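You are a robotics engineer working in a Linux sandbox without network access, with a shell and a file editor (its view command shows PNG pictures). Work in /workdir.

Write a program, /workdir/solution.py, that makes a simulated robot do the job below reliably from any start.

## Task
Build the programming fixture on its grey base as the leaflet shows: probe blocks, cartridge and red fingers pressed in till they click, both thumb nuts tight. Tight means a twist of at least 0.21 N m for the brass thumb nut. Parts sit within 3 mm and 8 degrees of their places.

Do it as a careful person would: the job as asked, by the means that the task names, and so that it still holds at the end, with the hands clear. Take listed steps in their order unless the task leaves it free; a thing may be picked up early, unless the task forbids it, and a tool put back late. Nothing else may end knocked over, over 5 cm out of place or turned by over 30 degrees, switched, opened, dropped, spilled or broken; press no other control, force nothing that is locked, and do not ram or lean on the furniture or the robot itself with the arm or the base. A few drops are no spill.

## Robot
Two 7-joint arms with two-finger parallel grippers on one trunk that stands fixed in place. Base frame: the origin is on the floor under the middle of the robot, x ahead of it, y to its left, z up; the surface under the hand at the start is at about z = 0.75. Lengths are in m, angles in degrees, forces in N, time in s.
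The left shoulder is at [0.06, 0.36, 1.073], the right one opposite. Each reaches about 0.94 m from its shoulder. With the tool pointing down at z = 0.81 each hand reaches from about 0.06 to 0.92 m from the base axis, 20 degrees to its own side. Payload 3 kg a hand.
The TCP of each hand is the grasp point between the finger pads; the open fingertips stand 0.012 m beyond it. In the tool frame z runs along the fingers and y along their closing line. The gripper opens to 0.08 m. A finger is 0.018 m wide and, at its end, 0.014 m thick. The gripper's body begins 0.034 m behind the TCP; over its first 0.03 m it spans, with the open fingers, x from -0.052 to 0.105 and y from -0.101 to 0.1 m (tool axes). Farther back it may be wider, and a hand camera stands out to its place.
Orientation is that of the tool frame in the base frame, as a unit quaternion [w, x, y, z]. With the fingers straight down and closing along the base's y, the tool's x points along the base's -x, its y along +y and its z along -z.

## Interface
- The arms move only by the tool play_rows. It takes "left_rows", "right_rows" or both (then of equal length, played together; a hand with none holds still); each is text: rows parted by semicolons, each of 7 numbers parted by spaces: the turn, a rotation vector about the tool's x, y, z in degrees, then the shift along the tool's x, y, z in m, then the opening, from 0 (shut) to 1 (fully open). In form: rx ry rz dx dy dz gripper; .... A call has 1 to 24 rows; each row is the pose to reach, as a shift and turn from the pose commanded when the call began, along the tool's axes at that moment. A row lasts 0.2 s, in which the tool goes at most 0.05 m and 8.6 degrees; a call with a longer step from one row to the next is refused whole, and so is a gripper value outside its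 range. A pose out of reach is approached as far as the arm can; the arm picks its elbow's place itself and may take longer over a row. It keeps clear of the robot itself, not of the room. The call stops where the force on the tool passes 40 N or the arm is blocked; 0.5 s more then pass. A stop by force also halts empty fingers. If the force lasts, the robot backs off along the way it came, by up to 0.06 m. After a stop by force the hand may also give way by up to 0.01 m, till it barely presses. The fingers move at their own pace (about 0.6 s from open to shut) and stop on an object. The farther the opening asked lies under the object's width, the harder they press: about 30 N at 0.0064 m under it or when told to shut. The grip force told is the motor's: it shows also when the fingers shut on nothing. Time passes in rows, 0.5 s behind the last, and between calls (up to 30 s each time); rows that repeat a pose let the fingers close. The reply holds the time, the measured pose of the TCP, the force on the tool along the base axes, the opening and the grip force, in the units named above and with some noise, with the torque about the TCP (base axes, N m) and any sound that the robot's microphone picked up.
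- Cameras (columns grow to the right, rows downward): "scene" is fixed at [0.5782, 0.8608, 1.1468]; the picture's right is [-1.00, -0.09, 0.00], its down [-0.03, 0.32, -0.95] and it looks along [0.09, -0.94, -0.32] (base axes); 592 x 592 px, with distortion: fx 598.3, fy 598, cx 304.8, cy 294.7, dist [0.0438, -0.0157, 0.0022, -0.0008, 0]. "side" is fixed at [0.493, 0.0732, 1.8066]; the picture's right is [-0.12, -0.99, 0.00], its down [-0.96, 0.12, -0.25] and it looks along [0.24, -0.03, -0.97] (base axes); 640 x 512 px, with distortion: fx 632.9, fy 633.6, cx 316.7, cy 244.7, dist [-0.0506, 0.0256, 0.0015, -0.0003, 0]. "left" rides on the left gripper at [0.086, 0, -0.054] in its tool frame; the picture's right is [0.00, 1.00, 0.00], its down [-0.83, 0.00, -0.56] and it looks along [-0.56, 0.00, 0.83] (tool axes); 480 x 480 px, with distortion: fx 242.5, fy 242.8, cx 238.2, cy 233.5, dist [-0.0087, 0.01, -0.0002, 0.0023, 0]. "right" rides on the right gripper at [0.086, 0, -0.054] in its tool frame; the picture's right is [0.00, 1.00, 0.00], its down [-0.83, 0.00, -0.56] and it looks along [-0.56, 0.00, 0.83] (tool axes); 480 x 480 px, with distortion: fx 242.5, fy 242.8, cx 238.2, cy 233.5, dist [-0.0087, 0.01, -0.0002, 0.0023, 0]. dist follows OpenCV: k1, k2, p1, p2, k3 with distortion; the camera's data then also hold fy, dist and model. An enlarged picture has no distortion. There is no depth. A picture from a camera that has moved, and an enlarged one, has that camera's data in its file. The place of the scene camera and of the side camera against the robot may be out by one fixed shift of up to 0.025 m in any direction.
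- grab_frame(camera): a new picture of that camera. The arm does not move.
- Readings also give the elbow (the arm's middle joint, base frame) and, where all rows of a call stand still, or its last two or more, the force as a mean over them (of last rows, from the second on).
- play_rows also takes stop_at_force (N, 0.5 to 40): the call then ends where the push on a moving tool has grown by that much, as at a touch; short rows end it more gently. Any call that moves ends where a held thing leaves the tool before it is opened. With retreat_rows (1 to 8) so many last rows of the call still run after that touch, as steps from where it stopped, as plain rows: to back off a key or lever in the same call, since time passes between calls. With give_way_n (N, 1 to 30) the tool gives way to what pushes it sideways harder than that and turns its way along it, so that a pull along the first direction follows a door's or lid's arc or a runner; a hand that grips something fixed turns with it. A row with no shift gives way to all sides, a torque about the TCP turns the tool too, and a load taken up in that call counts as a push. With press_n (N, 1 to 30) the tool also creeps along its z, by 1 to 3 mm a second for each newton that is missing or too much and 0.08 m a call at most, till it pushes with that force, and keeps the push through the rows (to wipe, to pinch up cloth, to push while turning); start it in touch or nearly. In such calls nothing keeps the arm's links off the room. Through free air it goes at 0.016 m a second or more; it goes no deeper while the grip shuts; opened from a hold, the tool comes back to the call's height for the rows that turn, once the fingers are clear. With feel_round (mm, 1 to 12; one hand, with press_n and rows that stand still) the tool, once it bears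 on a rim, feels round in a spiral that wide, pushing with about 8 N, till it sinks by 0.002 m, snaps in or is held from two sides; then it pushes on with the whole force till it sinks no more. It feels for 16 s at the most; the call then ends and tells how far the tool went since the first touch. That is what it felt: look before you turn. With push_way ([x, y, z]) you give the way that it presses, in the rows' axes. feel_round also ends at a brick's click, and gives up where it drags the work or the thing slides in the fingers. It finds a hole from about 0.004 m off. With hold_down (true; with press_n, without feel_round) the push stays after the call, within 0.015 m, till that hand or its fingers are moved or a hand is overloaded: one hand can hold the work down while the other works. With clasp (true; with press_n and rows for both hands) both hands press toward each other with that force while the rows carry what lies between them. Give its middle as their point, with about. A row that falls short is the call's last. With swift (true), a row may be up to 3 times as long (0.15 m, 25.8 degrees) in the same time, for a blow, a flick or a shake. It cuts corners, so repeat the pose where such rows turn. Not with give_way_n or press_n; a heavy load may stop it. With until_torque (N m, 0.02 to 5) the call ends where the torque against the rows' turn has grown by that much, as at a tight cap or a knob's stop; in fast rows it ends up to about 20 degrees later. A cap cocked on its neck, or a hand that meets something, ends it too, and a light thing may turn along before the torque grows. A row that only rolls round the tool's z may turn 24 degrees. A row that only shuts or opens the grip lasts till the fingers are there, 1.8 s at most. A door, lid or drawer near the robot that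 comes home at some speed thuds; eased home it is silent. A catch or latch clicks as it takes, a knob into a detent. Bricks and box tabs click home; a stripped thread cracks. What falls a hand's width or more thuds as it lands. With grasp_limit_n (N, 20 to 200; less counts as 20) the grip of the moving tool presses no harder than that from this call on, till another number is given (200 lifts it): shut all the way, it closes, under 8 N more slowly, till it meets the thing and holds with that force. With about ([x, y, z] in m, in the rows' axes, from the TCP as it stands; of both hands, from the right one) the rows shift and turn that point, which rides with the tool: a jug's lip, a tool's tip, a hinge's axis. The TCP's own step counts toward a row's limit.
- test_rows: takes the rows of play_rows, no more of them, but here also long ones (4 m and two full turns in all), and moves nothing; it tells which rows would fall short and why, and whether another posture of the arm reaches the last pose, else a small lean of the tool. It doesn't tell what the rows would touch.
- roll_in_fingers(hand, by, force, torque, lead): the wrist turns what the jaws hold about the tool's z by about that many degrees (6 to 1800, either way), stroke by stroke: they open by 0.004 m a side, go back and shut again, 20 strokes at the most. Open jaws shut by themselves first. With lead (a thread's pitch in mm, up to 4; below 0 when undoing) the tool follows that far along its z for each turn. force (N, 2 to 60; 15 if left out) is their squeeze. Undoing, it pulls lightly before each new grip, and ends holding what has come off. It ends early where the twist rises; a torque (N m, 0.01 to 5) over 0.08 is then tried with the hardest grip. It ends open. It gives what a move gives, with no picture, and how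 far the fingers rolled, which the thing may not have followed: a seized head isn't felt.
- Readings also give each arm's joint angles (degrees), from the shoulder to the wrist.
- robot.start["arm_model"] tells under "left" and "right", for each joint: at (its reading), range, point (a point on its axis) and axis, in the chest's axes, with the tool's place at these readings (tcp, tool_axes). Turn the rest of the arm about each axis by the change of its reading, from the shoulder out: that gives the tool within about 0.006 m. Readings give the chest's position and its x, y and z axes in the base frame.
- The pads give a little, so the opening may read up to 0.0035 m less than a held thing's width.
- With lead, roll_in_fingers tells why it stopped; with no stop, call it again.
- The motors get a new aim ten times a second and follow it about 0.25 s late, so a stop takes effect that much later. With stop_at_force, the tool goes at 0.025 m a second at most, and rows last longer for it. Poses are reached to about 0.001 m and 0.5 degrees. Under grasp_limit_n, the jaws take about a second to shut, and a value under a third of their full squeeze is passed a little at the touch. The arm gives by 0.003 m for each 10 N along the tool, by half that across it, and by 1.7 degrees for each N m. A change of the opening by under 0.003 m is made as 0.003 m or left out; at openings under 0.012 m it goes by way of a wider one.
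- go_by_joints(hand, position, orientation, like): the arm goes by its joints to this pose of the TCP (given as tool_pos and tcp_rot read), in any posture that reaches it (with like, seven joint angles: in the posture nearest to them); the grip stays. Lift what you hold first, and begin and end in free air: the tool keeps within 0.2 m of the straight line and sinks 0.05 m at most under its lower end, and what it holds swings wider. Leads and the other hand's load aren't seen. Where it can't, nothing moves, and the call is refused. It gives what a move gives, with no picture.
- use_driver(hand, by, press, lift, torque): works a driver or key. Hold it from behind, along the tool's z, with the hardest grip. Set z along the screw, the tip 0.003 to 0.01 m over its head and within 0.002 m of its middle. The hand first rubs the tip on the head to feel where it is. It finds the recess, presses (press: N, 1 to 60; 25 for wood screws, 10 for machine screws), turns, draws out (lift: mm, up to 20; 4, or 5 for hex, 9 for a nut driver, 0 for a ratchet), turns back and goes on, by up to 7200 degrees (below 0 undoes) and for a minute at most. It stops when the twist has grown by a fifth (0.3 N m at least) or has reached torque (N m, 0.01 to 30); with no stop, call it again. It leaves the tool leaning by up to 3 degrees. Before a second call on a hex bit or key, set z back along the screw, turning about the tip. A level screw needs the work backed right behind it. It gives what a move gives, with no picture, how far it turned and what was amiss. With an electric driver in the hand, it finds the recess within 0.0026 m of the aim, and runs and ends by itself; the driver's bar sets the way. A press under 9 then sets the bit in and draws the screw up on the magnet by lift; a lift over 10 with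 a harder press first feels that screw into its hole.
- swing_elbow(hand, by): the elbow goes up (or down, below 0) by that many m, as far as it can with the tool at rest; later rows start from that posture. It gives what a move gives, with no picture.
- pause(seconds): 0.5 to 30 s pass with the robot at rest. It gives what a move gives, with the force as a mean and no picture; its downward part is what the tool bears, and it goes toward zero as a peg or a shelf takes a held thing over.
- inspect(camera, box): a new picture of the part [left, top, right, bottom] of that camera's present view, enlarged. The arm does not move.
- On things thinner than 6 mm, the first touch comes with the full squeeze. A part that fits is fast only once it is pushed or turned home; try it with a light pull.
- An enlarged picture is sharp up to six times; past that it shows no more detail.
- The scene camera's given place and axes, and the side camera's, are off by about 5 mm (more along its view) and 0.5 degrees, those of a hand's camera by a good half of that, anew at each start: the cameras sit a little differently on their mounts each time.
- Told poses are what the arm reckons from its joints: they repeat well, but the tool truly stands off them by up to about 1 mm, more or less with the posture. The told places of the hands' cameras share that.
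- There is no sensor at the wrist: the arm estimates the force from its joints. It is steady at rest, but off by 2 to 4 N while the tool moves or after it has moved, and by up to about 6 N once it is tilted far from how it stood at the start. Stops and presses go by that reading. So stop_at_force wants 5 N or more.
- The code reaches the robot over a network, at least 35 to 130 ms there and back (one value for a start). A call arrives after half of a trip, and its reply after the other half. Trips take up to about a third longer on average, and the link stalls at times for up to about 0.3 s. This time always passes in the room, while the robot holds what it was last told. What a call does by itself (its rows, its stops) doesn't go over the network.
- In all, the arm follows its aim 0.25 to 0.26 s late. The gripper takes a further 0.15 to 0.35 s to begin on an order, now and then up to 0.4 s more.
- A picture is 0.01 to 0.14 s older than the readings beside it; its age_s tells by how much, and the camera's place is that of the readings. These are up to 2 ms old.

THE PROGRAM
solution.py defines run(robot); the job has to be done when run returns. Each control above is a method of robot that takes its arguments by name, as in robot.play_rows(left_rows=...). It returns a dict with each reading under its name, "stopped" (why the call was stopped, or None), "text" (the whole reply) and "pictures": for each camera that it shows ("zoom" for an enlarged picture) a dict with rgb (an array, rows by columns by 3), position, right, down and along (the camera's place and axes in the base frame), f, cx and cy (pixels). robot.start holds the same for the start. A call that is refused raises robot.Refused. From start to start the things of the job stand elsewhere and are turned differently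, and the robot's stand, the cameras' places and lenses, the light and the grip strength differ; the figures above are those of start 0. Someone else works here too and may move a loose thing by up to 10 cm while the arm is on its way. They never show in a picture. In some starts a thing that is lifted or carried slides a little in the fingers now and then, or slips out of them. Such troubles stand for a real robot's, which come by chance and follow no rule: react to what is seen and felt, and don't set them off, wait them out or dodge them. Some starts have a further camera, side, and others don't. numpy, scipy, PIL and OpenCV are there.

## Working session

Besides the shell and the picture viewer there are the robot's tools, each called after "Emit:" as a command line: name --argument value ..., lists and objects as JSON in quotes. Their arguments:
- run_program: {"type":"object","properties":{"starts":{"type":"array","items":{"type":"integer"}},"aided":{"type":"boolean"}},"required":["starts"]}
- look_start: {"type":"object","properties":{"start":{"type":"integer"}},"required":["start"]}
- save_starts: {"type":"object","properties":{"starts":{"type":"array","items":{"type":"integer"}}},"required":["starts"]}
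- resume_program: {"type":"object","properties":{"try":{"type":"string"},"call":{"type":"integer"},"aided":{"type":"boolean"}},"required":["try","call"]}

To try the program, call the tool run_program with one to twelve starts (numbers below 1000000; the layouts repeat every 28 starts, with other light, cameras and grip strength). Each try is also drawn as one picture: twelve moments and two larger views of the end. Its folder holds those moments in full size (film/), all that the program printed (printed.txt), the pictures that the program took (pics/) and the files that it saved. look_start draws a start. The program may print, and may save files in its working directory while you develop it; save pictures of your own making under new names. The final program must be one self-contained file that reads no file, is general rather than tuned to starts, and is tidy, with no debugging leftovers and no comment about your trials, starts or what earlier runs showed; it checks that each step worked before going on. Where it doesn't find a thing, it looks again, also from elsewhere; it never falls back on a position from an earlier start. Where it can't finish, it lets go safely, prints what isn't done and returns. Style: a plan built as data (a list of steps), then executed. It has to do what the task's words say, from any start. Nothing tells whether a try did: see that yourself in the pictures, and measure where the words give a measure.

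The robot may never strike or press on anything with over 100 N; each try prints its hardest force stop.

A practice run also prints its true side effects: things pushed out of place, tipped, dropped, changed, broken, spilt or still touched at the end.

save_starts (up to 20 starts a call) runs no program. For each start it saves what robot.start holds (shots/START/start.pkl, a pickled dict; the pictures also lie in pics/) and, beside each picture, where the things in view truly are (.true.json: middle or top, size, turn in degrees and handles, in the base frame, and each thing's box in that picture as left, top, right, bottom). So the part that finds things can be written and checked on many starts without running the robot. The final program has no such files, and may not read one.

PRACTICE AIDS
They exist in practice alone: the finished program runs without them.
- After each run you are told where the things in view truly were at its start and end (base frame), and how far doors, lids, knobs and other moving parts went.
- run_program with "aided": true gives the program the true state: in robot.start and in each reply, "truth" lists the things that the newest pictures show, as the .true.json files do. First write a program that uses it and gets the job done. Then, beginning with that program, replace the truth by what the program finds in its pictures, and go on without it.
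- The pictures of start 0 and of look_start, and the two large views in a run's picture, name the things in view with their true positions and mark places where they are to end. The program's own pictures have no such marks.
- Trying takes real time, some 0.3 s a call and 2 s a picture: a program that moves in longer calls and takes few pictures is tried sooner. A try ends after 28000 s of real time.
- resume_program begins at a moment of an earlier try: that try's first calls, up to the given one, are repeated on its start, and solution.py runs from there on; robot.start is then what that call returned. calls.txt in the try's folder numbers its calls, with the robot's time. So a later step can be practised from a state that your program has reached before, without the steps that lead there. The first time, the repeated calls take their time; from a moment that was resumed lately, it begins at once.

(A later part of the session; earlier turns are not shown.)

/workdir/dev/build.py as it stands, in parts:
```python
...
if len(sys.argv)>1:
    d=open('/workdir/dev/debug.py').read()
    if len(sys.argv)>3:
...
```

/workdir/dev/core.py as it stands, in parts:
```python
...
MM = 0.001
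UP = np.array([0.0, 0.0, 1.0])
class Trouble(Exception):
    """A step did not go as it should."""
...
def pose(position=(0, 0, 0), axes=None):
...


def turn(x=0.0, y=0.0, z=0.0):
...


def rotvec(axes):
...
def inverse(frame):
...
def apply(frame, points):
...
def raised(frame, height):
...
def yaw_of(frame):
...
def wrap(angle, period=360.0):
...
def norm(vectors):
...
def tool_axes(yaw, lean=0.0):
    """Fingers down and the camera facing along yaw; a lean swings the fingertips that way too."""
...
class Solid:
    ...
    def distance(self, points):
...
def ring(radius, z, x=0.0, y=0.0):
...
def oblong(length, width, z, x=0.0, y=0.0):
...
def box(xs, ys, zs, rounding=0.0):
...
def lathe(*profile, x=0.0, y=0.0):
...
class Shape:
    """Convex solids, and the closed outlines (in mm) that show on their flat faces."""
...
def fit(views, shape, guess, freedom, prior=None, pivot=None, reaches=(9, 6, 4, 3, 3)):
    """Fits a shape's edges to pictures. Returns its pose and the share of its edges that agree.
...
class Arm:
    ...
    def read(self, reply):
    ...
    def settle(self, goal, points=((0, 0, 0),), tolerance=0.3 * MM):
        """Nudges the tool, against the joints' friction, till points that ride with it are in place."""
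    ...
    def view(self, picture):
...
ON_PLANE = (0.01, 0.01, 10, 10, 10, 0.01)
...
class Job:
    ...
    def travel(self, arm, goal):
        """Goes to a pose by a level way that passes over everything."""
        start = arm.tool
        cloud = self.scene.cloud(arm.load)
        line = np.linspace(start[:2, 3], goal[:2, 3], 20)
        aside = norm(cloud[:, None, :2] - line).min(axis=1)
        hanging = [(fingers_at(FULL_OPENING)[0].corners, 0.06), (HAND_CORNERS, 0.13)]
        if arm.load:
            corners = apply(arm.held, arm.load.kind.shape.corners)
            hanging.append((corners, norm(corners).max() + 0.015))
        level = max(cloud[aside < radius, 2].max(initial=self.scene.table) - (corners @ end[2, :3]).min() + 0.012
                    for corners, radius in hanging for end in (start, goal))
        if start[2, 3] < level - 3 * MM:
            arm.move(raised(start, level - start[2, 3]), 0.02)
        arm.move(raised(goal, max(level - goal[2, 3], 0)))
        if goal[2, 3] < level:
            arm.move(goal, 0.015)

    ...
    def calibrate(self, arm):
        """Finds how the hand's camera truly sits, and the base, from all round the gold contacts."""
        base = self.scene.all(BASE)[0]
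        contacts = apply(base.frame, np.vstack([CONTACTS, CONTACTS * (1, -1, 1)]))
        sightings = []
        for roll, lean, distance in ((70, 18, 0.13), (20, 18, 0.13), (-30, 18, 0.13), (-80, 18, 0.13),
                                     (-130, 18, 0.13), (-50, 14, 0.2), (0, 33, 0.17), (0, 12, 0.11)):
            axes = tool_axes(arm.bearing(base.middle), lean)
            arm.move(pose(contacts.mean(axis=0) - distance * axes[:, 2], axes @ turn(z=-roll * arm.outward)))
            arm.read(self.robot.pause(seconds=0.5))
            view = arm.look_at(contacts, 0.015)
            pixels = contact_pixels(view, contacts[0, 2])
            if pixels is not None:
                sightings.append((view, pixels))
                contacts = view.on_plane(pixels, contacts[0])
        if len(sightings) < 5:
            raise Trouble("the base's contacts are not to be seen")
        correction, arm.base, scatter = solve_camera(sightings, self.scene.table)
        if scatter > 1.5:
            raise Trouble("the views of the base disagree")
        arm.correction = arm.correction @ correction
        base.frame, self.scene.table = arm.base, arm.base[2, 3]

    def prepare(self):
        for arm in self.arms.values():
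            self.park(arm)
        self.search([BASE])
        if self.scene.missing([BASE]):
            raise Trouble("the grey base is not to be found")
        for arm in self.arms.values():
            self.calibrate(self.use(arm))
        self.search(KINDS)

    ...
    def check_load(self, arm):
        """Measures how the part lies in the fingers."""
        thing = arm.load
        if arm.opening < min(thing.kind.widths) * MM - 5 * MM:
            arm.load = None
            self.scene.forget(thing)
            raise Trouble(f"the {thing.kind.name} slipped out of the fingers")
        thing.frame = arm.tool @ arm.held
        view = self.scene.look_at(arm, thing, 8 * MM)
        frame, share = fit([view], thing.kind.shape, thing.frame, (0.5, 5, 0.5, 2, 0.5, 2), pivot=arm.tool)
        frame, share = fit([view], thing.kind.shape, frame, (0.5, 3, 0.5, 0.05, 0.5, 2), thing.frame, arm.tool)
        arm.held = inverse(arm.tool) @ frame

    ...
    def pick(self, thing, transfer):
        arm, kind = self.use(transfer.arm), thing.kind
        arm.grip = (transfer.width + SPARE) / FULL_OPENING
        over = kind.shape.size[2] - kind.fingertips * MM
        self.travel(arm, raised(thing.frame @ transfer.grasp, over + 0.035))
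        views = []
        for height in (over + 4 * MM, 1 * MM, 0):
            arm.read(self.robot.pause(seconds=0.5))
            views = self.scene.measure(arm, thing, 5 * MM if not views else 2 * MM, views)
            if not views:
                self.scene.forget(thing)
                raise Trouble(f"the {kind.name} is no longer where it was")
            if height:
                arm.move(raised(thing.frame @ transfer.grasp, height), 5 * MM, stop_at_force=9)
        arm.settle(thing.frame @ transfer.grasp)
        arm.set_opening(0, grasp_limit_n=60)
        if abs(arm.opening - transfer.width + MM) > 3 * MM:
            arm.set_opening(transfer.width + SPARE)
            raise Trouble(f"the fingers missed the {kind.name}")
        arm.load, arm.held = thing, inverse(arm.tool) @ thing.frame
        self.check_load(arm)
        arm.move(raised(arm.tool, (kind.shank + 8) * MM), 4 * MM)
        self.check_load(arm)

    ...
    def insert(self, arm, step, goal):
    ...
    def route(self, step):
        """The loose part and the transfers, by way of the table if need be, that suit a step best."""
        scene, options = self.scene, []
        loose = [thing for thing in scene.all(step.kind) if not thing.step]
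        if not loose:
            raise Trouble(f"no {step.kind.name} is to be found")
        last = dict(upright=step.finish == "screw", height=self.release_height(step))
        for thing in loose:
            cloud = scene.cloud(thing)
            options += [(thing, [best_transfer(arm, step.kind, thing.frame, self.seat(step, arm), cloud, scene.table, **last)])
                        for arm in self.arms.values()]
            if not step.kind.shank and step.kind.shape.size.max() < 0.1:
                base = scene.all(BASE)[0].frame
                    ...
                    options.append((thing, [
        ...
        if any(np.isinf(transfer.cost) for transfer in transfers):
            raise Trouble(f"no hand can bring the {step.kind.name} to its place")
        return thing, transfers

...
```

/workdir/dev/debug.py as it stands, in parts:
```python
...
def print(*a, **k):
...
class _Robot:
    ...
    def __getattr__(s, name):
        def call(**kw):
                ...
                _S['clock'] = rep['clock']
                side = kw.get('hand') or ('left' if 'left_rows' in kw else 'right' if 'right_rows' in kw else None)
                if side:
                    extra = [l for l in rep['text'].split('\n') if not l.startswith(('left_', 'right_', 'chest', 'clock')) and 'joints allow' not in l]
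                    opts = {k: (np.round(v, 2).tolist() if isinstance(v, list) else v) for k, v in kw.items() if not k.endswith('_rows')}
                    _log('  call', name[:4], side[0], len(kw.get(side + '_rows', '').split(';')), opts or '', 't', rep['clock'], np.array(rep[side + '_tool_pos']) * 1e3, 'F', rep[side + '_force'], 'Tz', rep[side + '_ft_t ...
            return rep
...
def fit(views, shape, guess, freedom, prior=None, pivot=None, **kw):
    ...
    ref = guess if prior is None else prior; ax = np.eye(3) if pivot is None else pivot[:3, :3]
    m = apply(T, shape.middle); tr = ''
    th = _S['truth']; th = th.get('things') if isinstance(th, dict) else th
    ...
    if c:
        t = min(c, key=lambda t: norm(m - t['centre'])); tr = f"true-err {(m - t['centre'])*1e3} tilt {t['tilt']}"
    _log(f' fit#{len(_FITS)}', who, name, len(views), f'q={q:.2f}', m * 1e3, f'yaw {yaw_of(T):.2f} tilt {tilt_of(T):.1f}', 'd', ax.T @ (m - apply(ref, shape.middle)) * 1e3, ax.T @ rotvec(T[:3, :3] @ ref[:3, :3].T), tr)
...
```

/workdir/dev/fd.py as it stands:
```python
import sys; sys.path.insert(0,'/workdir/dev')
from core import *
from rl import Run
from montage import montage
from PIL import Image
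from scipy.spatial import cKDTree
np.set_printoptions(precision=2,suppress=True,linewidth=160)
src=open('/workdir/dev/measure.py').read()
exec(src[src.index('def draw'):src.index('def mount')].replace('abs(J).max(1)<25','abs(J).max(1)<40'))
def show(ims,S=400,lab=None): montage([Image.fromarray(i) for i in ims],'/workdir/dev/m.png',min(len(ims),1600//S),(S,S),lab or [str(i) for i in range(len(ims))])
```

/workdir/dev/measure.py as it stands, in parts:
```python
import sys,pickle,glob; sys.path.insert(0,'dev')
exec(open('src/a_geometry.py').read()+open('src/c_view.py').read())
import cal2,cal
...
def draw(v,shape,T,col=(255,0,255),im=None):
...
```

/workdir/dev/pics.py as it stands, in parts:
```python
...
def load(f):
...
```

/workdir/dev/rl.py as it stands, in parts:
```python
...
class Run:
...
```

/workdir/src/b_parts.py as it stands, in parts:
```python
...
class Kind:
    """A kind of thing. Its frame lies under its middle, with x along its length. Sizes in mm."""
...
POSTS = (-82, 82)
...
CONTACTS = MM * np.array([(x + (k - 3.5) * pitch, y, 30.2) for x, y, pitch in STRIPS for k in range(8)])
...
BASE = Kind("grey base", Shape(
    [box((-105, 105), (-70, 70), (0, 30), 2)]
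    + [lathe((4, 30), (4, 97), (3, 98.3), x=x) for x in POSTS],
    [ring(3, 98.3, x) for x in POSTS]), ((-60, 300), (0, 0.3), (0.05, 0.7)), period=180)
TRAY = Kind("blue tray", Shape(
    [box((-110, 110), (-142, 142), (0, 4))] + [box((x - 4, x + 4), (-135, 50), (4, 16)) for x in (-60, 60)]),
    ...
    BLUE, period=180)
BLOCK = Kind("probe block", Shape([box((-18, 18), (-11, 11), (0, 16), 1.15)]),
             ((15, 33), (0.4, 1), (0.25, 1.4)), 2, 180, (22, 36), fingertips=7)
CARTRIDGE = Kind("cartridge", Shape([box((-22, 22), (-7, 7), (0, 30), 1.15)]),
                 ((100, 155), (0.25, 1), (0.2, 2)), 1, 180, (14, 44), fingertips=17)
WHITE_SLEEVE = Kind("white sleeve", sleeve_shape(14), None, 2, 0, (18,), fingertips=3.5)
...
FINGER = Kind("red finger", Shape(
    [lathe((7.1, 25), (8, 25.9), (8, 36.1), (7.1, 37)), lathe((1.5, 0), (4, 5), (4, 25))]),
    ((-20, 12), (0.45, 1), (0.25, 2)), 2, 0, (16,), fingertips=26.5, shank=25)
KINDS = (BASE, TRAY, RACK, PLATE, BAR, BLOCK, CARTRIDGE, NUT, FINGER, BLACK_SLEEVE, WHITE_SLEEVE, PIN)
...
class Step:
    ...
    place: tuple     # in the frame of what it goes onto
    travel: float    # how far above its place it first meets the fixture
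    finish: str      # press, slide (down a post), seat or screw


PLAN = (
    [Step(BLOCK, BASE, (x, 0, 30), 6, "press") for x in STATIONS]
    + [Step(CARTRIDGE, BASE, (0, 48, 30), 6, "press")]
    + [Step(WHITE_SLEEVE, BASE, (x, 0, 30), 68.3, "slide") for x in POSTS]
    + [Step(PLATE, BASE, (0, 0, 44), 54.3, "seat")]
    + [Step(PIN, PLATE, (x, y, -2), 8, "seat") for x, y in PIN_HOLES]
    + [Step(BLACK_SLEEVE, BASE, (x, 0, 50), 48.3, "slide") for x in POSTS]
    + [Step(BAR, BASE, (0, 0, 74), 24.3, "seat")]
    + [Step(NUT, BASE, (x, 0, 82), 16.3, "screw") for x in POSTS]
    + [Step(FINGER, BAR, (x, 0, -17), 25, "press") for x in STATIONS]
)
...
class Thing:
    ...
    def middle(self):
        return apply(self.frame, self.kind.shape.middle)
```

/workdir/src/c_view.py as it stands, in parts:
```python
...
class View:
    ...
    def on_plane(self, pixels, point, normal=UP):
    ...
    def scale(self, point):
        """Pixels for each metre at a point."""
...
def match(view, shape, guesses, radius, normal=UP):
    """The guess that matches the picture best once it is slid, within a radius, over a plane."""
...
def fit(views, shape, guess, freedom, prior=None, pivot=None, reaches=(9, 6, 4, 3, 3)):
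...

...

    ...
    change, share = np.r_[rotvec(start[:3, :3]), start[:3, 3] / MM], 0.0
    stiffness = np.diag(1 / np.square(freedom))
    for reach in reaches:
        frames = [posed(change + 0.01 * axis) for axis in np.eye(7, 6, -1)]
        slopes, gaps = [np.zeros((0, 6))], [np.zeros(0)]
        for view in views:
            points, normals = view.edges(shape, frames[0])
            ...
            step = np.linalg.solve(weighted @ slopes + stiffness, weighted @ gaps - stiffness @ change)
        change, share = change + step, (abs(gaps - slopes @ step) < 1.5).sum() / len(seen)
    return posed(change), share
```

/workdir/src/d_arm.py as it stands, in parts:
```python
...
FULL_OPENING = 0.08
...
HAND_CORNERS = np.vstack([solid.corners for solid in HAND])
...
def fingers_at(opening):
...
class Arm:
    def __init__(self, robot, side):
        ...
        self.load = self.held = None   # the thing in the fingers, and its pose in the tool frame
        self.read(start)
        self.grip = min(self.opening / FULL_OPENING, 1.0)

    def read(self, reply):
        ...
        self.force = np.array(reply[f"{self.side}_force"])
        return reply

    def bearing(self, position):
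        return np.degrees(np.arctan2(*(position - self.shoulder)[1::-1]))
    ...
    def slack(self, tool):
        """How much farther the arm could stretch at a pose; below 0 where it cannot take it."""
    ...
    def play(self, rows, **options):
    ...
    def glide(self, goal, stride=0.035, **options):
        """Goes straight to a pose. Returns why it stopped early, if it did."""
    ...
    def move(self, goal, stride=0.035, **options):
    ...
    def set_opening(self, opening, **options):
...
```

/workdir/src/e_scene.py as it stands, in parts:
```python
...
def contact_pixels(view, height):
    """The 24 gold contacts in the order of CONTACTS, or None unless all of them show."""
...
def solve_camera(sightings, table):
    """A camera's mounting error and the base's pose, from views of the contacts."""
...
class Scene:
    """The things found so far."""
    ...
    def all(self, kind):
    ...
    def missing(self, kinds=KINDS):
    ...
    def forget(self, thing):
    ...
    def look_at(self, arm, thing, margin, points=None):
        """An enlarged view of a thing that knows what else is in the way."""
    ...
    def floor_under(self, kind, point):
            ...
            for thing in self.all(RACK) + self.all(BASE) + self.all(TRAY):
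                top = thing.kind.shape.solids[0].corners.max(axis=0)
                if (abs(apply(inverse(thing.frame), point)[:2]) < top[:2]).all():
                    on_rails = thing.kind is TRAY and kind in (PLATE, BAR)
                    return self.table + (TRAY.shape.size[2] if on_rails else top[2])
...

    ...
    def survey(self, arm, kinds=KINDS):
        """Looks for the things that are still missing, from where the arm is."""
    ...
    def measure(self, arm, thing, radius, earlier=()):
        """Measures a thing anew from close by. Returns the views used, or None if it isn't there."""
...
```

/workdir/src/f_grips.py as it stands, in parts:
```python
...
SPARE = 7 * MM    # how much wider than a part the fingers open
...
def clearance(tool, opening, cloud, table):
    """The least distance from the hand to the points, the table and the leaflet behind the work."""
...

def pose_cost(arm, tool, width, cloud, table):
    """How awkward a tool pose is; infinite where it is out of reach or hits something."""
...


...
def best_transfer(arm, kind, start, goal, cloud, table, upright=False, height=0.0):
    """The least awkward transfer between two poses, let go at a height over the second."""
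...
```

Emit:
run_program --starts '[0]' --aided true

```text
start 0: the program ran to its end; ended at 484 s after 294 calls; force stops 0; side effects: none; picture: runs/011_start0/film.png
truly, at the start (base frame, m): cream nest plate middle [0.658, 0.295, 0.769], turned -85.0 degrees; orange pressure bar middle [0.763, 0.304, 0.77], turned -85.0 degrees; short white sleeve middle [0.846, 0.39, 0.761], turned -85.0 degrees; long black sleeve middle [0.85, 0.338, 0.766], turned -85.0 degrees; short white sleeve middle [0.855, 0.286, 0.761], turned -85.0 degrees; long black sleeve middle [0.859, 0.234, 0.766], turned -85.0 degrees; steel locating pin middle [0.838, -0.173, 0.782], turned -100.0 degrees; steel locating pin middle [0.831, -0.213, 0.782], turned -100.0 degrees; steel locating pin middle [0.824, -0.252, 0.782], turned -100.0 degrees; steel locating pin middle [0.818, -0.292, 0.782], turned -100.0 degrees; brown probe block middle [0.708, -0.126, 0.762], turned -48.0 degrees; red pressure finger middle [0.811, -0.331, 0.773], turned -100.0 degrees; brass thumb nut middle [0.675, -0.188, 0.757], turned -70.0 degrees; brown probe block middle [0.62, -0.127, 0.762], turned -121.0 degrees; red pressure finger middle [0.804, -0.371, 0.773], turned -100.0 degrees; brass thumb nut middle [0.617, -0.253, 0.757], turned -76.0 degrees
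truly, at the end (base frame, m): cream nest plate middle [0.658, 0.295, 0.769], turned -85.0 degrees; orange pressure bar middle [0.763, 0.304, 0.77], turned -85.0 degrees; short white sleeve middle [0.846, 0.39, 0.761], turned -85.0 degrees; long black sleeve middle [0.85, 0.338, 0.766], turned -85.0 degrees; short white sleeve middle [0.855, 0.286, 0.761], turned -85.0 degrees; long black sleeve middle [0.859, 0.234, 0.766], turned -85.0 degrees; steel locating pin middle [0.838, -0.173, 0.782], turned -100.0 degrees; steel locating pin middle [0.831, -0.213, 0.782], turned -100.0 degrees; steel locating pin middle [0.824, -0.252, 0.782], turned -100.0 degrees; steel locating pin middle [0.818, -0.292, 0.782], turned -100.0 degrees; brown probe block middle [0.708, -0.126, 0.762], turned -48.0 degrees; red pressure finger middle [0.811, -0.331, 0.773], turned -100.0 degrees; brass thumb nut middle [0.675, -0.188, 0.757], turned -70.0 degrees; brown probe block middle [0.62, -0.127, 0.762], turned -121.0 degrees; red pressure finger middle [0.804, -0.371, 0.773], turned -100.0 degrees; brass thumb nut middle [0.617, -0.253, 0.757], turned -76.0 degrees
```

```bash
cd /workdir; cat runs/011_start0/log.txt
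```

```text
left -90 settle 0.16/+0.01 | 0.33/+0.01 0.53/+0.01 z-0.8 tilt0.16
left -90 settle 0.37/+0.07 | 0.30/+0.07 0.24/+0.07 z0.1 tilt0.16
left -90 A      0.83/-0.06 0.53/-0.06 0.25/-0.06 0.23/-0.06 | 0.09/-0.06 0.29/-0.06 z-0.3 tilt0.34
left -90 A      0.49/-0.27 0.32/+0.05 0.28/+0.05 0.67/+0.05 | 0.64/+0.05 0.54/+0.05 z0.2 tilt0.16
left -90 B      0.14/+0.26 0.39/+0.10 0.20/-0.07 0.51/-0.07 | 0.63/-0.07 0.57/-0.07 z0.1 tilt0.16
left -90 B      0.24/+0.13 0.37/+0.13 0.81/+0.13 0.49/-0.12 | 0.35/-0.12 0.50/-0.12 z-1.0 tilt0.16
left -90 C      0.37/+0.42 0.32/-0.06 0.69/+0.10 0.53/-0.06 | 0.72/-0.06 0.33/-0.06 z-0.5 tilt0.11
left -90 C      0.66/-0.10 0.08/+0.14 0.15/-0.10 0.21/+0.22 | 0.35/+0.22 0.40/+0.22 z-0.1 tilt0.16
left -30 settle 0.26/+0.06 | 0.59/+0.06 0.64/+0.06 z-0.1 tilt0.32
left -30 settle 0.44/+0.05 | 0.34/+0.05 0.44/+0.05 z0.5 tilt0.12
left -30 A      0.82/-0.33 0.73/+0.17 0.56/+0.17 0.39/-0.29 | 0.40/-0.29 0.39/-0.30 z-1.0 tilt0.55
left -30 A      0.53/-0.05 0.28/-0.05 0.50/+0.18 0.37/+0.18 | 0.51/+0.18 0.30/+0.18 z0.2 tilt0.23
left -30 B      0.29/+0.03 0.49/+0.05 0.53/-0.02 0.21/-0.08 | 0.08/-0.08 0.40/-0.08 z-0.0 tilt0.34
left -30 B      0.38/-0.09 0.34/+0.20 0.31/-0.20 0.26/+0.15 | 0.30/+0.15 0.70/+0.15 z0.3 tilt0.26
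left -30 C      0.29/+0.52 0.09/-0.11 0.17/-0.02 0.23/-0.12 | 0.49/-0.12 0.43/-0.12 z0.5 tilt0.37
left -30 C      0.60/-0.05 0.32/-0.17 0.12/-0.27 0.35/+0.46 | 0.47/+0.46 0.33/+0.46 z0.1 tilt0.31
right 20 settle 0.28/-0.03 | 0.34/-0.03 0.54/-0.03 z-0.6 tilt0.16
right 20 settle 0.20/+0.22 | 0.27/+0.22 0.40/+0.22 z-0.3 tilt0.32
right 20 A      0.51/+0.31 0.43/-0.16 0.68/-0.16 0.69/+0.31 | 0.62/+0.31 0.65/+0.31 z0.1 tilt0.46
right 20 A      0.32/+0.14 0.40/-0.33 0.13/+0.14 0.39/+0.14 | 0.39/+0.14 0.11/+0.14 z-0.1 tilt0.11
right 20 B      0.89/-0.05 0.93/-0.16 0.96/-0.05 0.57/+0.20 | 0.71/+0.20 0.54/+0.20 z0.6 tilt0.16
right 20 B      0.56/+0.17 0.07/+0.04 0.08/+0.04 0.24/-0.08 | 0.05/-0.19 0.37/-0.19 z0.8 tilt0.11
right 20 C      0.64/+0.14 0.63/+0.03 0.33/-0.22 0.31/+0.25 | 0.53/+0.25 0.53/+0.25 z-1.0 tilt0.36
right 20 C      0.30/+0.08 0.34/-0.14 0.18/-0.14 0.66/+0.20 | 0.47/+0.08 0.60/+0.20 z-0.7 tilt0.34
right 20 settle 0.18/+0.29 | 0.26/+0.29 0.31/+0.29 z-0.4 tilt0.21
right 20 settle 0.25/-0.06 | 0.34/-0.06 0.16/-0.06 z-0.3 tilt0.17
right 20 A      1.08/+0.16 0.17/+0.15 0.27/-0.34 0.07/+0.15 | 0.18/+0.15 0.18/+0.15 z0.2 tilt0.16
right 20 A      0.80/-0.07 0.31/-0.08 0.21/+0.48 0.26/-0.10 | 0.12/-0.10 0.27/-0.10 z0.1 tilt0.12
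right 20 B      0.42/+0.15 0.28/+0.25 0.74/-0.22 0.63/+0.05 | 0.30/+0.05 0.43/+0.03 z-0.4 tilt0.38
right 20 B      0.50/-0.11 0.33/-0.01 0.40/-0.04 0.47/+0.15 | 0.34/+0.15 0.34/+0.15 z0.8 tilt0.19
right 20 C      0.43/-0.08 0.51/-0.06 0.51/+0.16 0.48/-0.32 | 0.48/-0.32 0.29/-0.32 z0.1 tilt0.25
right 20 C      0.64/+0.12 0.78/-0.09 0.45/+0.33 0.00/+0.08 | 0.22/+0.08 0.14/+0.08 z-0.1 tilt0.39
```

```bash
cd /workdir
python3 - <<'E'
s=open('/workdir/src/b_parts.py').read()
s=s.replace('Shape([box((-18, 18), (-11, 11), (0, 16), 1.15)])','Shape([box((-18, 18), (-11, 11), (0, 16), 1.4)])')
s=s.replace('''Shape([box((-22, 22), (-7, 7), (0, 30), 1.15)]),
                 ((100, 155), (0.25, 1), (0.2, 2)), 1, 180, (14, 44), fingertips=17)''','''Shape(
    [box((-22, 22), (-8, 8), (0, 30), 1.4)], [oblong(35.4, 15.1, y, y=15)[:, [0, 2, 1]] for y in (-8.1, 8.1)]),
    ((100, 155), (0.25, 1), (0.2, 2)), 1, 180, (16, 44), fingertips=17)''')
s=s.replace('lathe((1.5, 0), (4, 5), (4, 25))','lathe((1.5, 0), (4, 6), (4, 25))')
open('/workdir/src/b_parts.py','w').write(s)
E
python3 dev/build.py debug
cat > /tmp/t.py <<'E'
import sys; sys.path.insert(0,'/workdir/dev')
from fd import *
R=Run('010_start0');F=lambda k:R.fits[k]['T']
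def V(c,lum):
    v=R.view(c);m=v.tones.mean(2,keepdims=True);v.tones=(v.tones-m)+lum*m;return v
ims=[]
for lum in (1,0.4,0.15):
  for kind,calls,f,hand in ((BLOCK,(89,92,95),27,(102,104,109)),(BLOCK,(129,132,135),39,(140,)),(CARTRIDGE,(168,171,174),53,(181,183,187)),(CARTRIDGE,(198,201,204),64,(211,213,218)),(FINGER,(697,700,703),235,(714,716,721))):
    vs=[V(c,lum) for c in calls]
    T,q=fit(vs,kind.shape,F(f),(0.05,0.05,10,5,5,5),reaches=(20,14,9,6,4,3,3));o=f'{lum} {kind.name[:5]} {T[:3,3]*1e3} {q:.2f}'
    T,q=fit([V(hand[0],lum)],kind.shape,T,ON_PLANE);held=inverse(R.views[hand[0]]['tool'])@T
    for c in hand:
        tool=R.views[c]['tool'];v=V(c,lum);T2,q=fit([v],kind.shape,tool@held,(0.5,5,0.5,2,0.5,2),pivot=tool);h=inverse(tool)@T2
        o+=f' | {(h[:3,3]-held[:3,3])[::2]*1e3} {rotvec(h[:3,:3]@held[:3,:3].T)[1]:.1f} q{q:.2f}'
        if kind is BLOCK and lum==0.4: ims.append(draw(v,kind.shape,T2))
    print(o)
show([cv2.resize(i[40:240,100:400],None,fx=8/3,fy=4,interpolation=0) for i in ims[:2]],800)
E
python3 /tmp/t.py
```

```text
1 probe [ 620.21 -127.38  750.79] 0.79 | [ 0.53 -0.5 ] 0.2 q0.99 | [-0.41  0.2 ] -0.9 q0.92 | [ 0.2 -0.2] -0.2 q0.83
1 probe [ 709.26 -126.63  751.02] 0.75 | [-0.27  0.19] -0.4 q0.93
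1 cartr [ 662.97 -267.63  750.39] 0.91 | [-0.9   0.54] -0.2 q0.82 | [-0.8   0.46] -0.1 q0.95 | [-0.73  0.42] -0.2 q1.00
1 cartr [602.57  41.4  750.57] 0.89 | [-0.26  0.06] -0.4 q0.94 | [-0.15  0.05] -0.2 q1.00 | [-0.01 -0.08] -0.2 q1.00
1 red f [ 811.1  -331.81  755.74] 0.47 | [-0.71  0.39] -0.7 q0.40 | [-1.15  0.46] -1.2 q0.88 | [-1.2  0.9] -0.9 q0.75
0.4 probe [ 620.22 -127.34  750.81] 0.81 | [ 0.32 -0.34] 0.0 q0.98 | [-0.31  0.13] -0.8 q0.97 | [ 0.03 -0.08] -0.5 q0.81
0.4 probe [ 708.43 -125.74  750.59] 0.75 | [ 0.21 -0.16] 0.2 q0.90
0.4 cartr [ 663.04 -267.66  750.35] 0.90 | [-0.84  0.51] -0.0 q0.78 | [-0.89  0.52] -0.1 q0.76 | [-0.74  0.41] -0.1 q0.96
0.4 cartr [602.53  41.41 750.6 ] 0.89 | [-0.21  0.  ] -0.5 q0.88 | [-0.18  0.06] -0.3 q1.00 | [-0.05 -0.03] -0.2 q1.00
0.4 red f [ 811.35 -331.6   755.64] 0.47 | [-1.39  0.7 ] -1.4 q0.40 | [-0.99  0.36] -1.2 q0.92 | [-0.98  0.73] -0.9 q0.77
0.15 probe [ 620.17 -127.37  750.74] 0.77 | [-0.35  0.15] -0.8 q0.98 | [-0.26  0.09] -0.7 q0.99 | [ 0.06 -0.12] -0.5 q0.79
0.15 probe [ 708.37 -125.63  750.52] 0.73 | [-0.14  0.11] -0.1 q0.94
0.15 cartr [ 663.09 -267.66  750.29] 0.86 | [-0.68  0.56] 0.1 q0.75 | [-0.71  0.56] 0.1 q0.73 | [-0.62  0.47] -0.0 q0.77
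0.15 cartr [602.5   41.42 750.6 ] 0.89 | [-0.21  0.02] -0.5 q0.84 | [-0.2   0.05] -0.4 q0.84 | [-0.17  0.07] -0.2 q0.84
0.15 red f [ 811.15 -331.79  755.72] 0.45 | [-1.3   0.67] -1.3 q0.38 | [-1.25  0.61] -1.1 q0.94 | [-1.12  0.83] -0.9 q0.77
```

```bash
cd /workdir; python3 - <<'E'
def sub(path,*pairs):
    s=open(path).read()
    for a,b in zip(pairs[::2],pairs[1::2]):
        assert s.count(a)==1,(path,a,s.count(a)); s=s.replace(a,b)
    open(path,'w').write(s)
open('dev/ed.py','w').write('''def sub(path,*pairs):
    path='/workdir/'+path; s=open(path).read()
    for a,b in zip(pairs[::2],pairs[1::2]):
        assert s.count(a)==1,(path,a,s.count(a)); s=s.replace(a,b)
    open(path,'w').write(s)
def between(path,start,end,new):
    path='/workdir/'+path; s=open(path).read(); assert s.count(start)==1,(start,s.count(start)); i=s.index(start); j=s.index(end,i) if end else len(s)
    open(path,'w').write(s[:i]+new+s[j:])
''')
sub('src/b_parts.py',
'''    travel: float    # how far above its place it first meets the fixture
''','''    rims: tuple      # the heights over its place at which it passes an edge that may catch it
''',
'(x, 0, 30), 6, "press"','(x, 0, 30), (6,), "press"','(0, 48, 30), 6, "press"','(0, 48, 30), (6,), "press"',
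'68.3, "slide"','(68.3, 51), "slide"','54.3, "seat"','(54.3, 37, 2), "seat"','-2), 8, "seat"','-2), (8,), "seat"',
'48.3, "slide"','(48.3, 31), "slide"','24.3, "seat"','(24.3, 7), "seat"','16.3, "screw"','(16.3,), "screw"','25, "press"','(25,), "press"',
'''    finish: str      # press, slide (down a post), seat or screw
''','''    finish: str      # press, slide (down a post), seat or screw

    @property
    def end(self):
        """The height to which the part is lowered. A sleeve is let go before the post meets the palm."""
        return {"press": 0.7, "seat": 0, "screw": 7, "slide": self.rims[0] - self.kind.fingertips - 37}[self.finish]
''')
sub('src/c_view.py',
'''        slopes, gaps = [np.zeros((0, 6))], [np.zeros(0)]
''','''        slopes, gaps = [np.zeros((0, 6))], [np.zeros(0)]
''',
'''    stiffness = np.diag(1 / np.square(freedom))
''','''    stiffness = np.diag(1 / np.square(freedom))
    tolerance = np.clip(0.2 * MM * views[-1].scale(pivot[:3, 3]), 1.5, 2.2)
''','(abs(gaps - slopes @ step) < 1.5)','(abs(gaps - slopes @ step) < tolerance)')
sub('src/d_arm.py','''        self.read(start)
''','''        self.clicked = False
        self.read(start)
''','''        return reply

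    def bearing''','''        self.clicked |= any(sound in str(reply.get("heard")) for sound in ("snap", "click"))
        return reply

    def wait(self):
        self.read(self.robot.pause(seconds=0.5))

    def bearing''')
E
cat > src/g_job.py <<'E'
# ---------------------------------------------------------------- the job

LOOKOUTS = (("right", 0.68, -0.16, 1.0, 0, -5), ("left", 0.70, 0.32, 1.0, 0, -8), ("right", 0.60, -0.28, 0.96, 0, 5),
            ("left", 0.60, 0.10, 1.0, 0, 0), ("right", 0.72, -0.30, 0.96, 50, 0), ("left", 0.72, 0.38, 0.96, -50, 0))
NUDGES = [np.zeros(3)] + [turn(z=137.5 * k) @ ((0.35 + 0.08 * k) * MM, 0, 0) for k in range(1, 13)]
FIXED = (0.02,) * 6
IN_GRIP = (0.5, 5, 0.5, 2, 0.5, 2)
ATTEMPTS = 7
TORQUE = 0.3


class Job:
    def __init__(self, robot):
        self.robot = robot
        self.arms = {side: Arm(robot, side) for side in ("right", "left")}
        self.scene = Scene()
        self.busy = None

    # ---- moving about

    def park(self, arm):
        self.travel(arm, pose(arm.shoulder + (0.38, 0.10 * arm.outward, -0.07), tool_axes(0)))

    def use(self, arm):
        """Gives an arm the table to itself, and puts the fixture where this arm's readings have it."""
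        if self.busy not in (None, arm):
            self.park(self.busy)
        self.busy = arm
        if arm.base is not None:
            shift = arm.base @ inverse(self.scene.all(BASE)[0].frame)
            for thing in self.scene.things:
                if thing.step or thing.kind is BASE:
                    thing.frame = shift @ thing.frame
        return arm

    def travel(self, arm, goal):
        """Goes to a pose by a level way that passes over everything."""
        start = arm.tool
        cloud = self.scene.cloud(arm.load)
        line = np.linspace(start[:2, 3], goal[:2, 3], 20)
        aside = norm(cloud[:, None, :2] - line).min(axis=1)
        hanging = [(fingers_at(FULL_OPENING)[0].corners, 0.06), (HAND_CORNERS, 0.13)]
        if arm.load:
            corners = apply(arm.held, arm.load.kind.shape.corners)
            hanging.append((corners, norm(corners).max() + 0.015))
        level = max(cloud[aside < radius, 2].max(initial=self.scene.table) - (corners @ end[2, :3]).min() + 0.012
                    for corners, radius in hanging for end in (start, goal))
        if start[2, 3] < level - 3 * MM:
            arm.move(raised(start, level - start[2, 3]), 0.02)
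        arm.move(raised(goal, max(level - goal[2, 3], 0)))
        if goal[2, 3] < level:
            arm.move(goal, 0.015)

    # ---- looking

    def search(self, kinds):
        for side, x, y, z, yaw, lean in LOOKOUTS:
            if not self.scene.missing(kinds):
                return
            arm = self.use(self.arms[side])
            arm.grip = 1.0
            self.travel(arm, pose((x, y, z), tool_axes(yaw, lean)))
            self.scene.survey(arm, kinds)

    def face(self, arm, point, roll, lean, distance):
        """Points the fingers at a place on the base from a distance."""
        axes = tool_axes(arm.bearing(point), lean)
        arm.move(pose(point - distance * axes[:, 2], axes @ turn(z=-roll * arm.outward)))
        arm.wait()

    def calibrate(self, arm):
        """Finds how the hand's camera truly sits, and the base, from all round its contacts and posts."""
        base = self.scene.all(BASE)[0]
        contacts = apply(base.frame, np.vstack([CONTACTS, CONTACTS * (1, -1, 1)]))
        sightings = []
        for stance in ((70, 18, 0.13), (20, 18, 0.13), (-30, 18, 0.13), (-80, 18, 0.13),
                       (-130, 18, 0.13), (-50, 14, 0.2), (0, 33, 0.17), (0, 12, 0.11)):
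            self.face(arm, contacts.mean(axis=0), *stance)
            view = arm.look_at(contacts, 0.015)
            pixels = contact_pixels(view, contacts[0, 2])
            if pixels is not None:
                sightings.append((view, pixels))
                contacts = view.on_plane(pixels, contacts[0])
        if len(sightings) < 5:
            raise Trouble("the base's contacts are not to be seen")
        correction, frame, scatter = solve_camera(sightings, self.scene.table)
        if scatter > 1.5:
            raise Trouble("the views of the base disagree")
        arm.correction = arm.correction @ correction
        views = []
        for x, roll in zip(np.repeat(POSTS, 2), (35, -55, -55, 35)):
            tip = apply(frame, (x * MM, 0, BASE.shape.size[2]))
            self.face(arm, tip, roll, 14, 0.03)
            views.append(arm.look_at(tip, 0.01))
        refined, share = fit(views, POST_TIPS, frame, (0.01, 0.01, 0.2, 0.3, 0.3, 0.3))
        arm.base = base.frame = refined if share > 0.5 else frame
        self.scene.table = arm.base[2, 3]

    def prepare(self):
        for arm in self.arms.values():
            self.park(arm)
        self.search([BASE])
        if self.scene.missing([BASE]):
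            raise Trouble("the grey base is not to be found")
        for arm in self.arms.values():
            self.calibrate(self.use(arm))
        self.search(KINDS)

    def seat(self, step):
        return self.scene.all(step.onto)[0].frame @ pose(np.array(step.place) * MM)

    def check_load(self, arm):
        """Makes sure that the part is still in the fingers, and notes where it has slid to."""
        thing, shape = arm.load, arm.load.kind.shape
        if arm.opening < min(thing.kind.widths) * MM - 5 * MM:
            arm.load = None
            self.scene.forget(thing)
            raise Trouble(f"the {thing.kind.name} slipped out of the fingers")
        thing.frame = arm.tool @ arm.held
        view = self.scene.look_at(arm, thing, 10 * MM)
        _, unmoved = fit([view], shape, thing.frame, FIXED, reaches=(3,))
        fits = [fit([view], shape, thing.frame, IN_GRIP, pivot=arm.tool, reaches=(14, 9, 6, 4, 3))]
        if fits[0][1] < 0.85:
            guesses = [arm.tool @ pose(axes=turn(y=pitch)) @ arm.held for pitch in range(-45, 46, 3)]
            guess = match(view, shape, guesses, 8 * MM, np.cross(arm.tool[:3, 1], UP))
            fits.append(fit([view], shape, guess, IN_GRIP, pivot=arm.tool, reaches=(14, 9, 6, 4, 3)))
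        frame, share = max(fits, key=lambda result: result[1])
        if share > max(unmoved + 0.15, 0.5):
            thing.frame, arm.held = frame, inverse(arm.tool) @ frame

    # ---- taking and setting down

    def pick(self, thing, transfer):
        arm, kind = self.use(transfer.arm), thing.kind
        arm.grip = (transfer.width + SPARE) / FULL_OPENING
        over = kind.shape.size[2] - kind.fingertips * MM
        self.travel(arm, raised(thing.frame @ transfer.grasp, over + 0.035))
        views = []
        for height in (over + 4 * MM, 1 * MM, 0):
            arm.wait()
            views = self.scene.measure(arm, thing, 5 * MM if not views else 2 * MM, views)
            if not views:
                self.scene.forget(thing)
                raise Trouble(f"the {kind.name} is no longer where it was")
            if height:
                arm.move(raised(thing.frame @ transfer.grasp, height), 5 * MM, stop_at_force=9)
        arm.settle(thing.frame @ transfer.grasp, tolerance=0.45 * MM)
        arm.set_opening(0)
        if abs(arm.opening - transfer.width + MM) > 3 * MM:
            arm.set_opening(arm.opening + SPARE)
            self.scene.forget(thing)
            raise Trouble(f"the fingers missed the {kind.name}")
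        self.scene.measure(arm, thing, MM)
        arm.load, arm.held = thing, inverse(arm.tool) @ thing.frame
        arm.move(raised(arm.tool, (kind.shank + 8) * MM), 4 * MM)
        self.check_load(arm)

    def hover(self, arm, goal, height):
        """Carries the part to a height over its goal."""
        self.travel(arm, raised(goal, height) @ inverse(arm.held))
        arm.wait()
        self.check_load(arm)

    def lower(self, arm, goal, rims, end):
        """Lowers the part past each rim to a height (mm) over its goal; where it catches, tries beside."""
        half = arm.load.kind.shape.size[0] / 2 if arm.load.kind.period else 0
        ends = np.unique([(-half, 0, 0), (half, 0, 0)], axis=0)
        stages = MM * np.array([*np.add(rims, 2.5), end - 0.5])
        for top, bottom in zip(stages, stages[1:]):
            for nudge in NUDGES:
                aim = pose(nudge + top * UP) @ goal @ inverse(arm.held)
                if not reachable(arm, raised(aim, bottom - top), self.scene.cloud(arm.load), self.scene.table):
                    raise Trouble(f"the {arm.load.kind.name} has turned too far in the fingers")
                arm.settle(aim, apply(arm.held, ends), 0.2 * MM + half / 600)
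                arm.glide(raised(arm.tool, aim[2, 3] - arm.tool[2, 3] + bottom - top), 1.2 * MM, stop_at_force=7)
                self.check_load(arm)
                height = apply(arm.load.frame, ends)[:, 2].max() - goal[2, 3]
                print("   height", round(height / MM, 1), "of", round(bottom / MM, 1), "nudge", nudge / MM, "off", (arm.load.frame - goal)[:2, 3] / MM)
                if height < bottom + 2.2 * MM:
                    break
                arm.move(raised(arm.tool, 2 * MM))
            else:
                raise Trouble(f"the {arm.load.kind.name} does not go down into its place")

    def release(self, arm, frame):
        arm.set_opening(min(arm.opening, max(arm.load.kind.widths) * MM) + SPARE)
        arm.load.frame, arm.load = frame, None
        arm.move(raised(arm.tool, 0.045), 0.01)
        arm.wait()

    def set_down(self, arm, goal):
        rim = arm.load.kind.shank + 1
        self.hover(arm, goal, (rim + 12) * MM)
        self.lower(arm, goal, (rim,), 0)
        self.release(arm, goal)

    # ---- fitting

    def aim(self, arm, step, goal):
        """The step's place as the arm sees it from close by, with the part turned as in the goal."""
        if step.onto is not BASE:
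            holder = self.scene.all(step.onto)[0]
            view = self.scene.look_at(arm, holder, 0.03, self.seat(step)[:3, 3] + step.rims[0] * MM * UP)
            guess = match(view, holder.kind.shape, [holder.frame], 2 * MM)
            frame, share = fit([view], holder.kind.shape, guess, (0.02, 0.02, 0.3, 1, 1, 0.2))
            if share < 0.5:
                raise Trouble(f"the {holder.kind.name} is not in its place")
            holder.frame = frame
        seat = self.seat(step)
        spin = yaw_of(goal) - yaw_of(seat)
        return seat @ pose(axes=turn(z=spin - wrap(spin, step.kind.period) if step.kind.period else spin))

    def press(self, arm):
        """Presses the part in till it clicks. The push leans toward the shoulder, since the arm gives outward."""
        for force in (27, 30, 30):
            way = turn(z=arm.bearing(arm.tool[:3, 3])) @ (-0.27, 0, -0.96)
            arm.play([np.eye(4)] * 10, press_n=force, push_way=(way @ arm.tool[:3, :3]).tolist())
            if arm.clicked:
                return
            arm.set_opening(arm.opening + SPARE)
            arm.set_opening(0)
        raise Trouble(f"the {arm.load.kind.name} does not click in")

    def screw(self, arm, goal):
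        """Runs the nut down its post till it is tight."""
        arm.set_opening(arm.opening + SPARE)
        arm.settle(pose((*goal[:2, 3], arm.tool[2, 3]), tool_axes(yaw_of(arm.tool))))
        for _ in range(4):
            reply = arm.read(self.robot.roll_in_fingers(hand=arm.side, by=1800, force=20, torque=TORQUE, lead=1.25))
            if "torque asked for" in str(reply["stopped"]):
                return True
        return False

    def confirm(self, arm, step, thing):
        """Looks whether the part sits in its place; if not, notes where it hangs or that it is lost."""
        goal, shape = thing.frame, thing.kind.shape
        view = self.scene.look_at(arm, thing, 6 * MM)
        thing.frame, share = fit([view], shape, match(view, shape, [goal], 2 * MM), (0.1, 0.1, 1, 1, 1, 0.3))
        miss = norm(apply(thing.frame, shape.corners) - apply(goal, shape.corners)).max()
        print("   confirm", round(share, 2), round(miss / MM, 2))
        if step.finish == "press":
            thing.frame = goal
            return
        if share > 0.45 and miss < 2.2 * MM:
            return
        heights = np.arange(0, step.rims[0] + 2, 2) * MM
        view = self.scene.look_at(arm, thing, 6 * MM, apply(goal, shape.corners) + heights[[0, -1], None, None] * UP)
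        guess = match(view, shape, [raised(goal, height) for height in heights], 2 * MM)
        thing.frame, share = fit([view], shape, guess, (3, 3, 1, 1, 1, 3), reaches=(14, 9, 6, 4, 3))
        if share < 0.5:
            self.scene.forget(thing)
        raise Trouble(f"the {thing.kind.name} does not sit in its place")

    def insert(self, arm, step, goal):
        thing, arm.clicked = arm.load, False
        self.hover(arm, goal, (step.rims[0] + 12) * MM)
        goal = self.aim(arm, step, goal)
        self.lower(arm, goal, step.rims, step.end)
        if step.finish == "press":
            self.press(arm)
        tight = step.finish != "screw" or self.screw(arm, goal)
        self.release(arm, goal)
        self.confirm(arm, step, thing)
        if not tight:
            raise Trouble(f"the {thing.kind.name} does not get tight")
        thing.step = step

    def route(self, step):
        """The loose part and the transfers, by way of the table if need be, that suit a step best."""
        scene, options = self.scene, []
        loose = [thing for thing in scene.all(step.kind) if not thing.step]
        if not loose:
            raise Trouble(f"no {step.kind.name} is to be found")
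        base, seat = scene.all(BASE)[0], self.seat(step)
        last = dict(upright=step.finish == "screw", height=step.end * MM * (step.finish == "slide"))
        for thing in [thing for thing in loose if base.covers(thing.middle)] or loose:
            cloud = scene.cloud(thing)
            options += [(thing, [best_transfer(arm, step.kind, thing.frame, seat, cloud, scene.table, **last)])
                        for arm in self.arms.values()]
            if not step.kind.shank and step.kind.shape.size.max() < 0.1:
                spots = [base.frame @ pose((x, y, 0)) for x in np.arange(-0.04, 0.11, 0.02) for y in (-0.13, -0.15, -0.17)]
                spot = max(spots, key=lambda spot: norm(cloud[:, :2] - spot[:2, 3]).min())
                for giver, taker in itertools.permutations(self.arms.values()):
                    options.append((thing, [
                        best_transfer(giver, step.kind, thing.frame, spot, cloud, scene.table),
                        best_transfer(taker, step.kind, spot, seat, cloud, scene.table, **last)]))
        thing, transfers = min(options, key=lambda option: sum(transfer.cost + 3 for transfer in option[1]))
        if any(np.isinf(transfer.cost) for transfer in transfers):
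            raise Trouble(f"no hand can bring the {step.kind.name} to its place")
        return thing, transfers

    def put_back(self, arm, origin):
        """Returns a part that is still in the fingers to where it was taken from."""
        try:
            arm.set_opening(0)
            self.check_load(arm)
            self.set_down(arm, origin)
        except Trouble as trouble:
            print(trouble)
            if arm.load:
                arm.glide(raised(arm.tool, -0.12), 3 * MM, stop_at_force=7)
                self.scene.forget(arm.load)
                self.release(arm, origin)

    def carry_out(self, step):
        for attempt in range(ATTEMPTS):
            try:
                self.search([step.kind])
                thing, (transfer, *later) = self.route(step)
                origin = thing.frame
                self.pick(thing, transfer)
                if not later:
                    return self.insert(transfer.arm, step, transfer.goal)
                self.set_down(transfer.arm, transfer.goal)
            except Trouble as trouble:
                print(trouble)
                if self.busy.load:
                    self.put_back(self.busy, origin)
        raise Trouble("gave up")


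def run(robot):
    job = Job(robot)
    try:
        job.prepare()
        for step in PLAN:
            job.carry_out(step)
    except Trouble as trouble:
        print(trouble)
    job.park(job.busy)
E
python3 - <<'E'
import sys; sys.path.insert(0,'/workdir/dev')
from ed import *
sub('src/b_parts.py','''TRAY = Kind(''','''POST_TIPS = Shape([lathe((3.9, 70), (3.9, 97), (3, 98.3), x=x) for x in POSTS], [ring(3, 98.3, x) for x in POSTS])
TRAY = Kind(''','''        return apply(self.frame, self.kind.shape.middle)
''','''        return apply(self.frame, self.kind.shape.middle)

    def covers(self, point):
        """Whether a point lies over or under the thing's main body."""
        return (abs(apply(inverse(self.frame), point)) < self.kind.shape.solids[0].corners.max(axis=0))[:2].all()
''')
sub('src/e_scene.py','''                top = thing.kind.shape.solids[0].corners.max(axis=0)
                if (abs(apply(inverse(thing.frame), point)[:2]) < top[:2]).all():
''','''                top = thing.kind.shape.solids[0].corners.max(axis=0)
                if thing.covers(point):
''')
sub('src/f_grips.py','''def pose_cost(''','''def reachable(arm, tool, cloud, table):
    return arm.slack(tool) > 2 * MM and clearance(tool, arm.opening + SPARE, cloud, table) > 1.5 * MM


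def pose_cost(''')
sub('dev/debug.py',"m = apply(T, shape.middle); tr = ''","m = apply(T, shape.middle); tr = ''; lift = 0.004 * T[:3, 2] * (name == 'probe block')","(m - t['centre'])*1e3}","(m + lift - t['centre'])*1e3}",
"""rep['stopped'] or '', extra or '')""","""'STOP' if rep['stopped'] else '', [l[:110] for l in extra if 'as much as was asked' not in l] or '')""",
"else None)\n                if side:","else _S['job'].busy.side if _S['job'] and _S['job'].busy and ('heard' in rep['text']) else None)\n                if side:",
"'Tz', rep[side + '_ft_torque'][2], ","")
E
python3 dev/build.py debug; python3 -c "
import pickle;print(list(pickle.load(open('shots/0/start.pkl','rb'))))"
```

```text
['stopped', 'text', 'clock', 'left_tool_pos', 'left_tcp_rot', 'left_force', 'left_ft_torque', 'left_opening', 'left_grasp_force', 'left_joint angles', 'left_elbow', 'right_tool_pos', 'right_tcp_rot', 'right_force', 'right_ft_torque', 'right_opening', 'right_grasp_force', 'right_joint angles', 'right_elbow', 'chest position', 'chest axes', 'pictures', 'arm_model']
```

```bash
cd /workdir; python3 - <<'E'
import sys; sys.path.insert(0,'/workdir/dev')
from ed import *
sub('src/d_arm.py','''any(sound in str(reply.get("heard")) for sound in ("snap", "click"))''','''"snap" in reply["text"] or "click" in reply["text"]''')
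E
python3 dev/build.py debug
```

```text
(no output)
```

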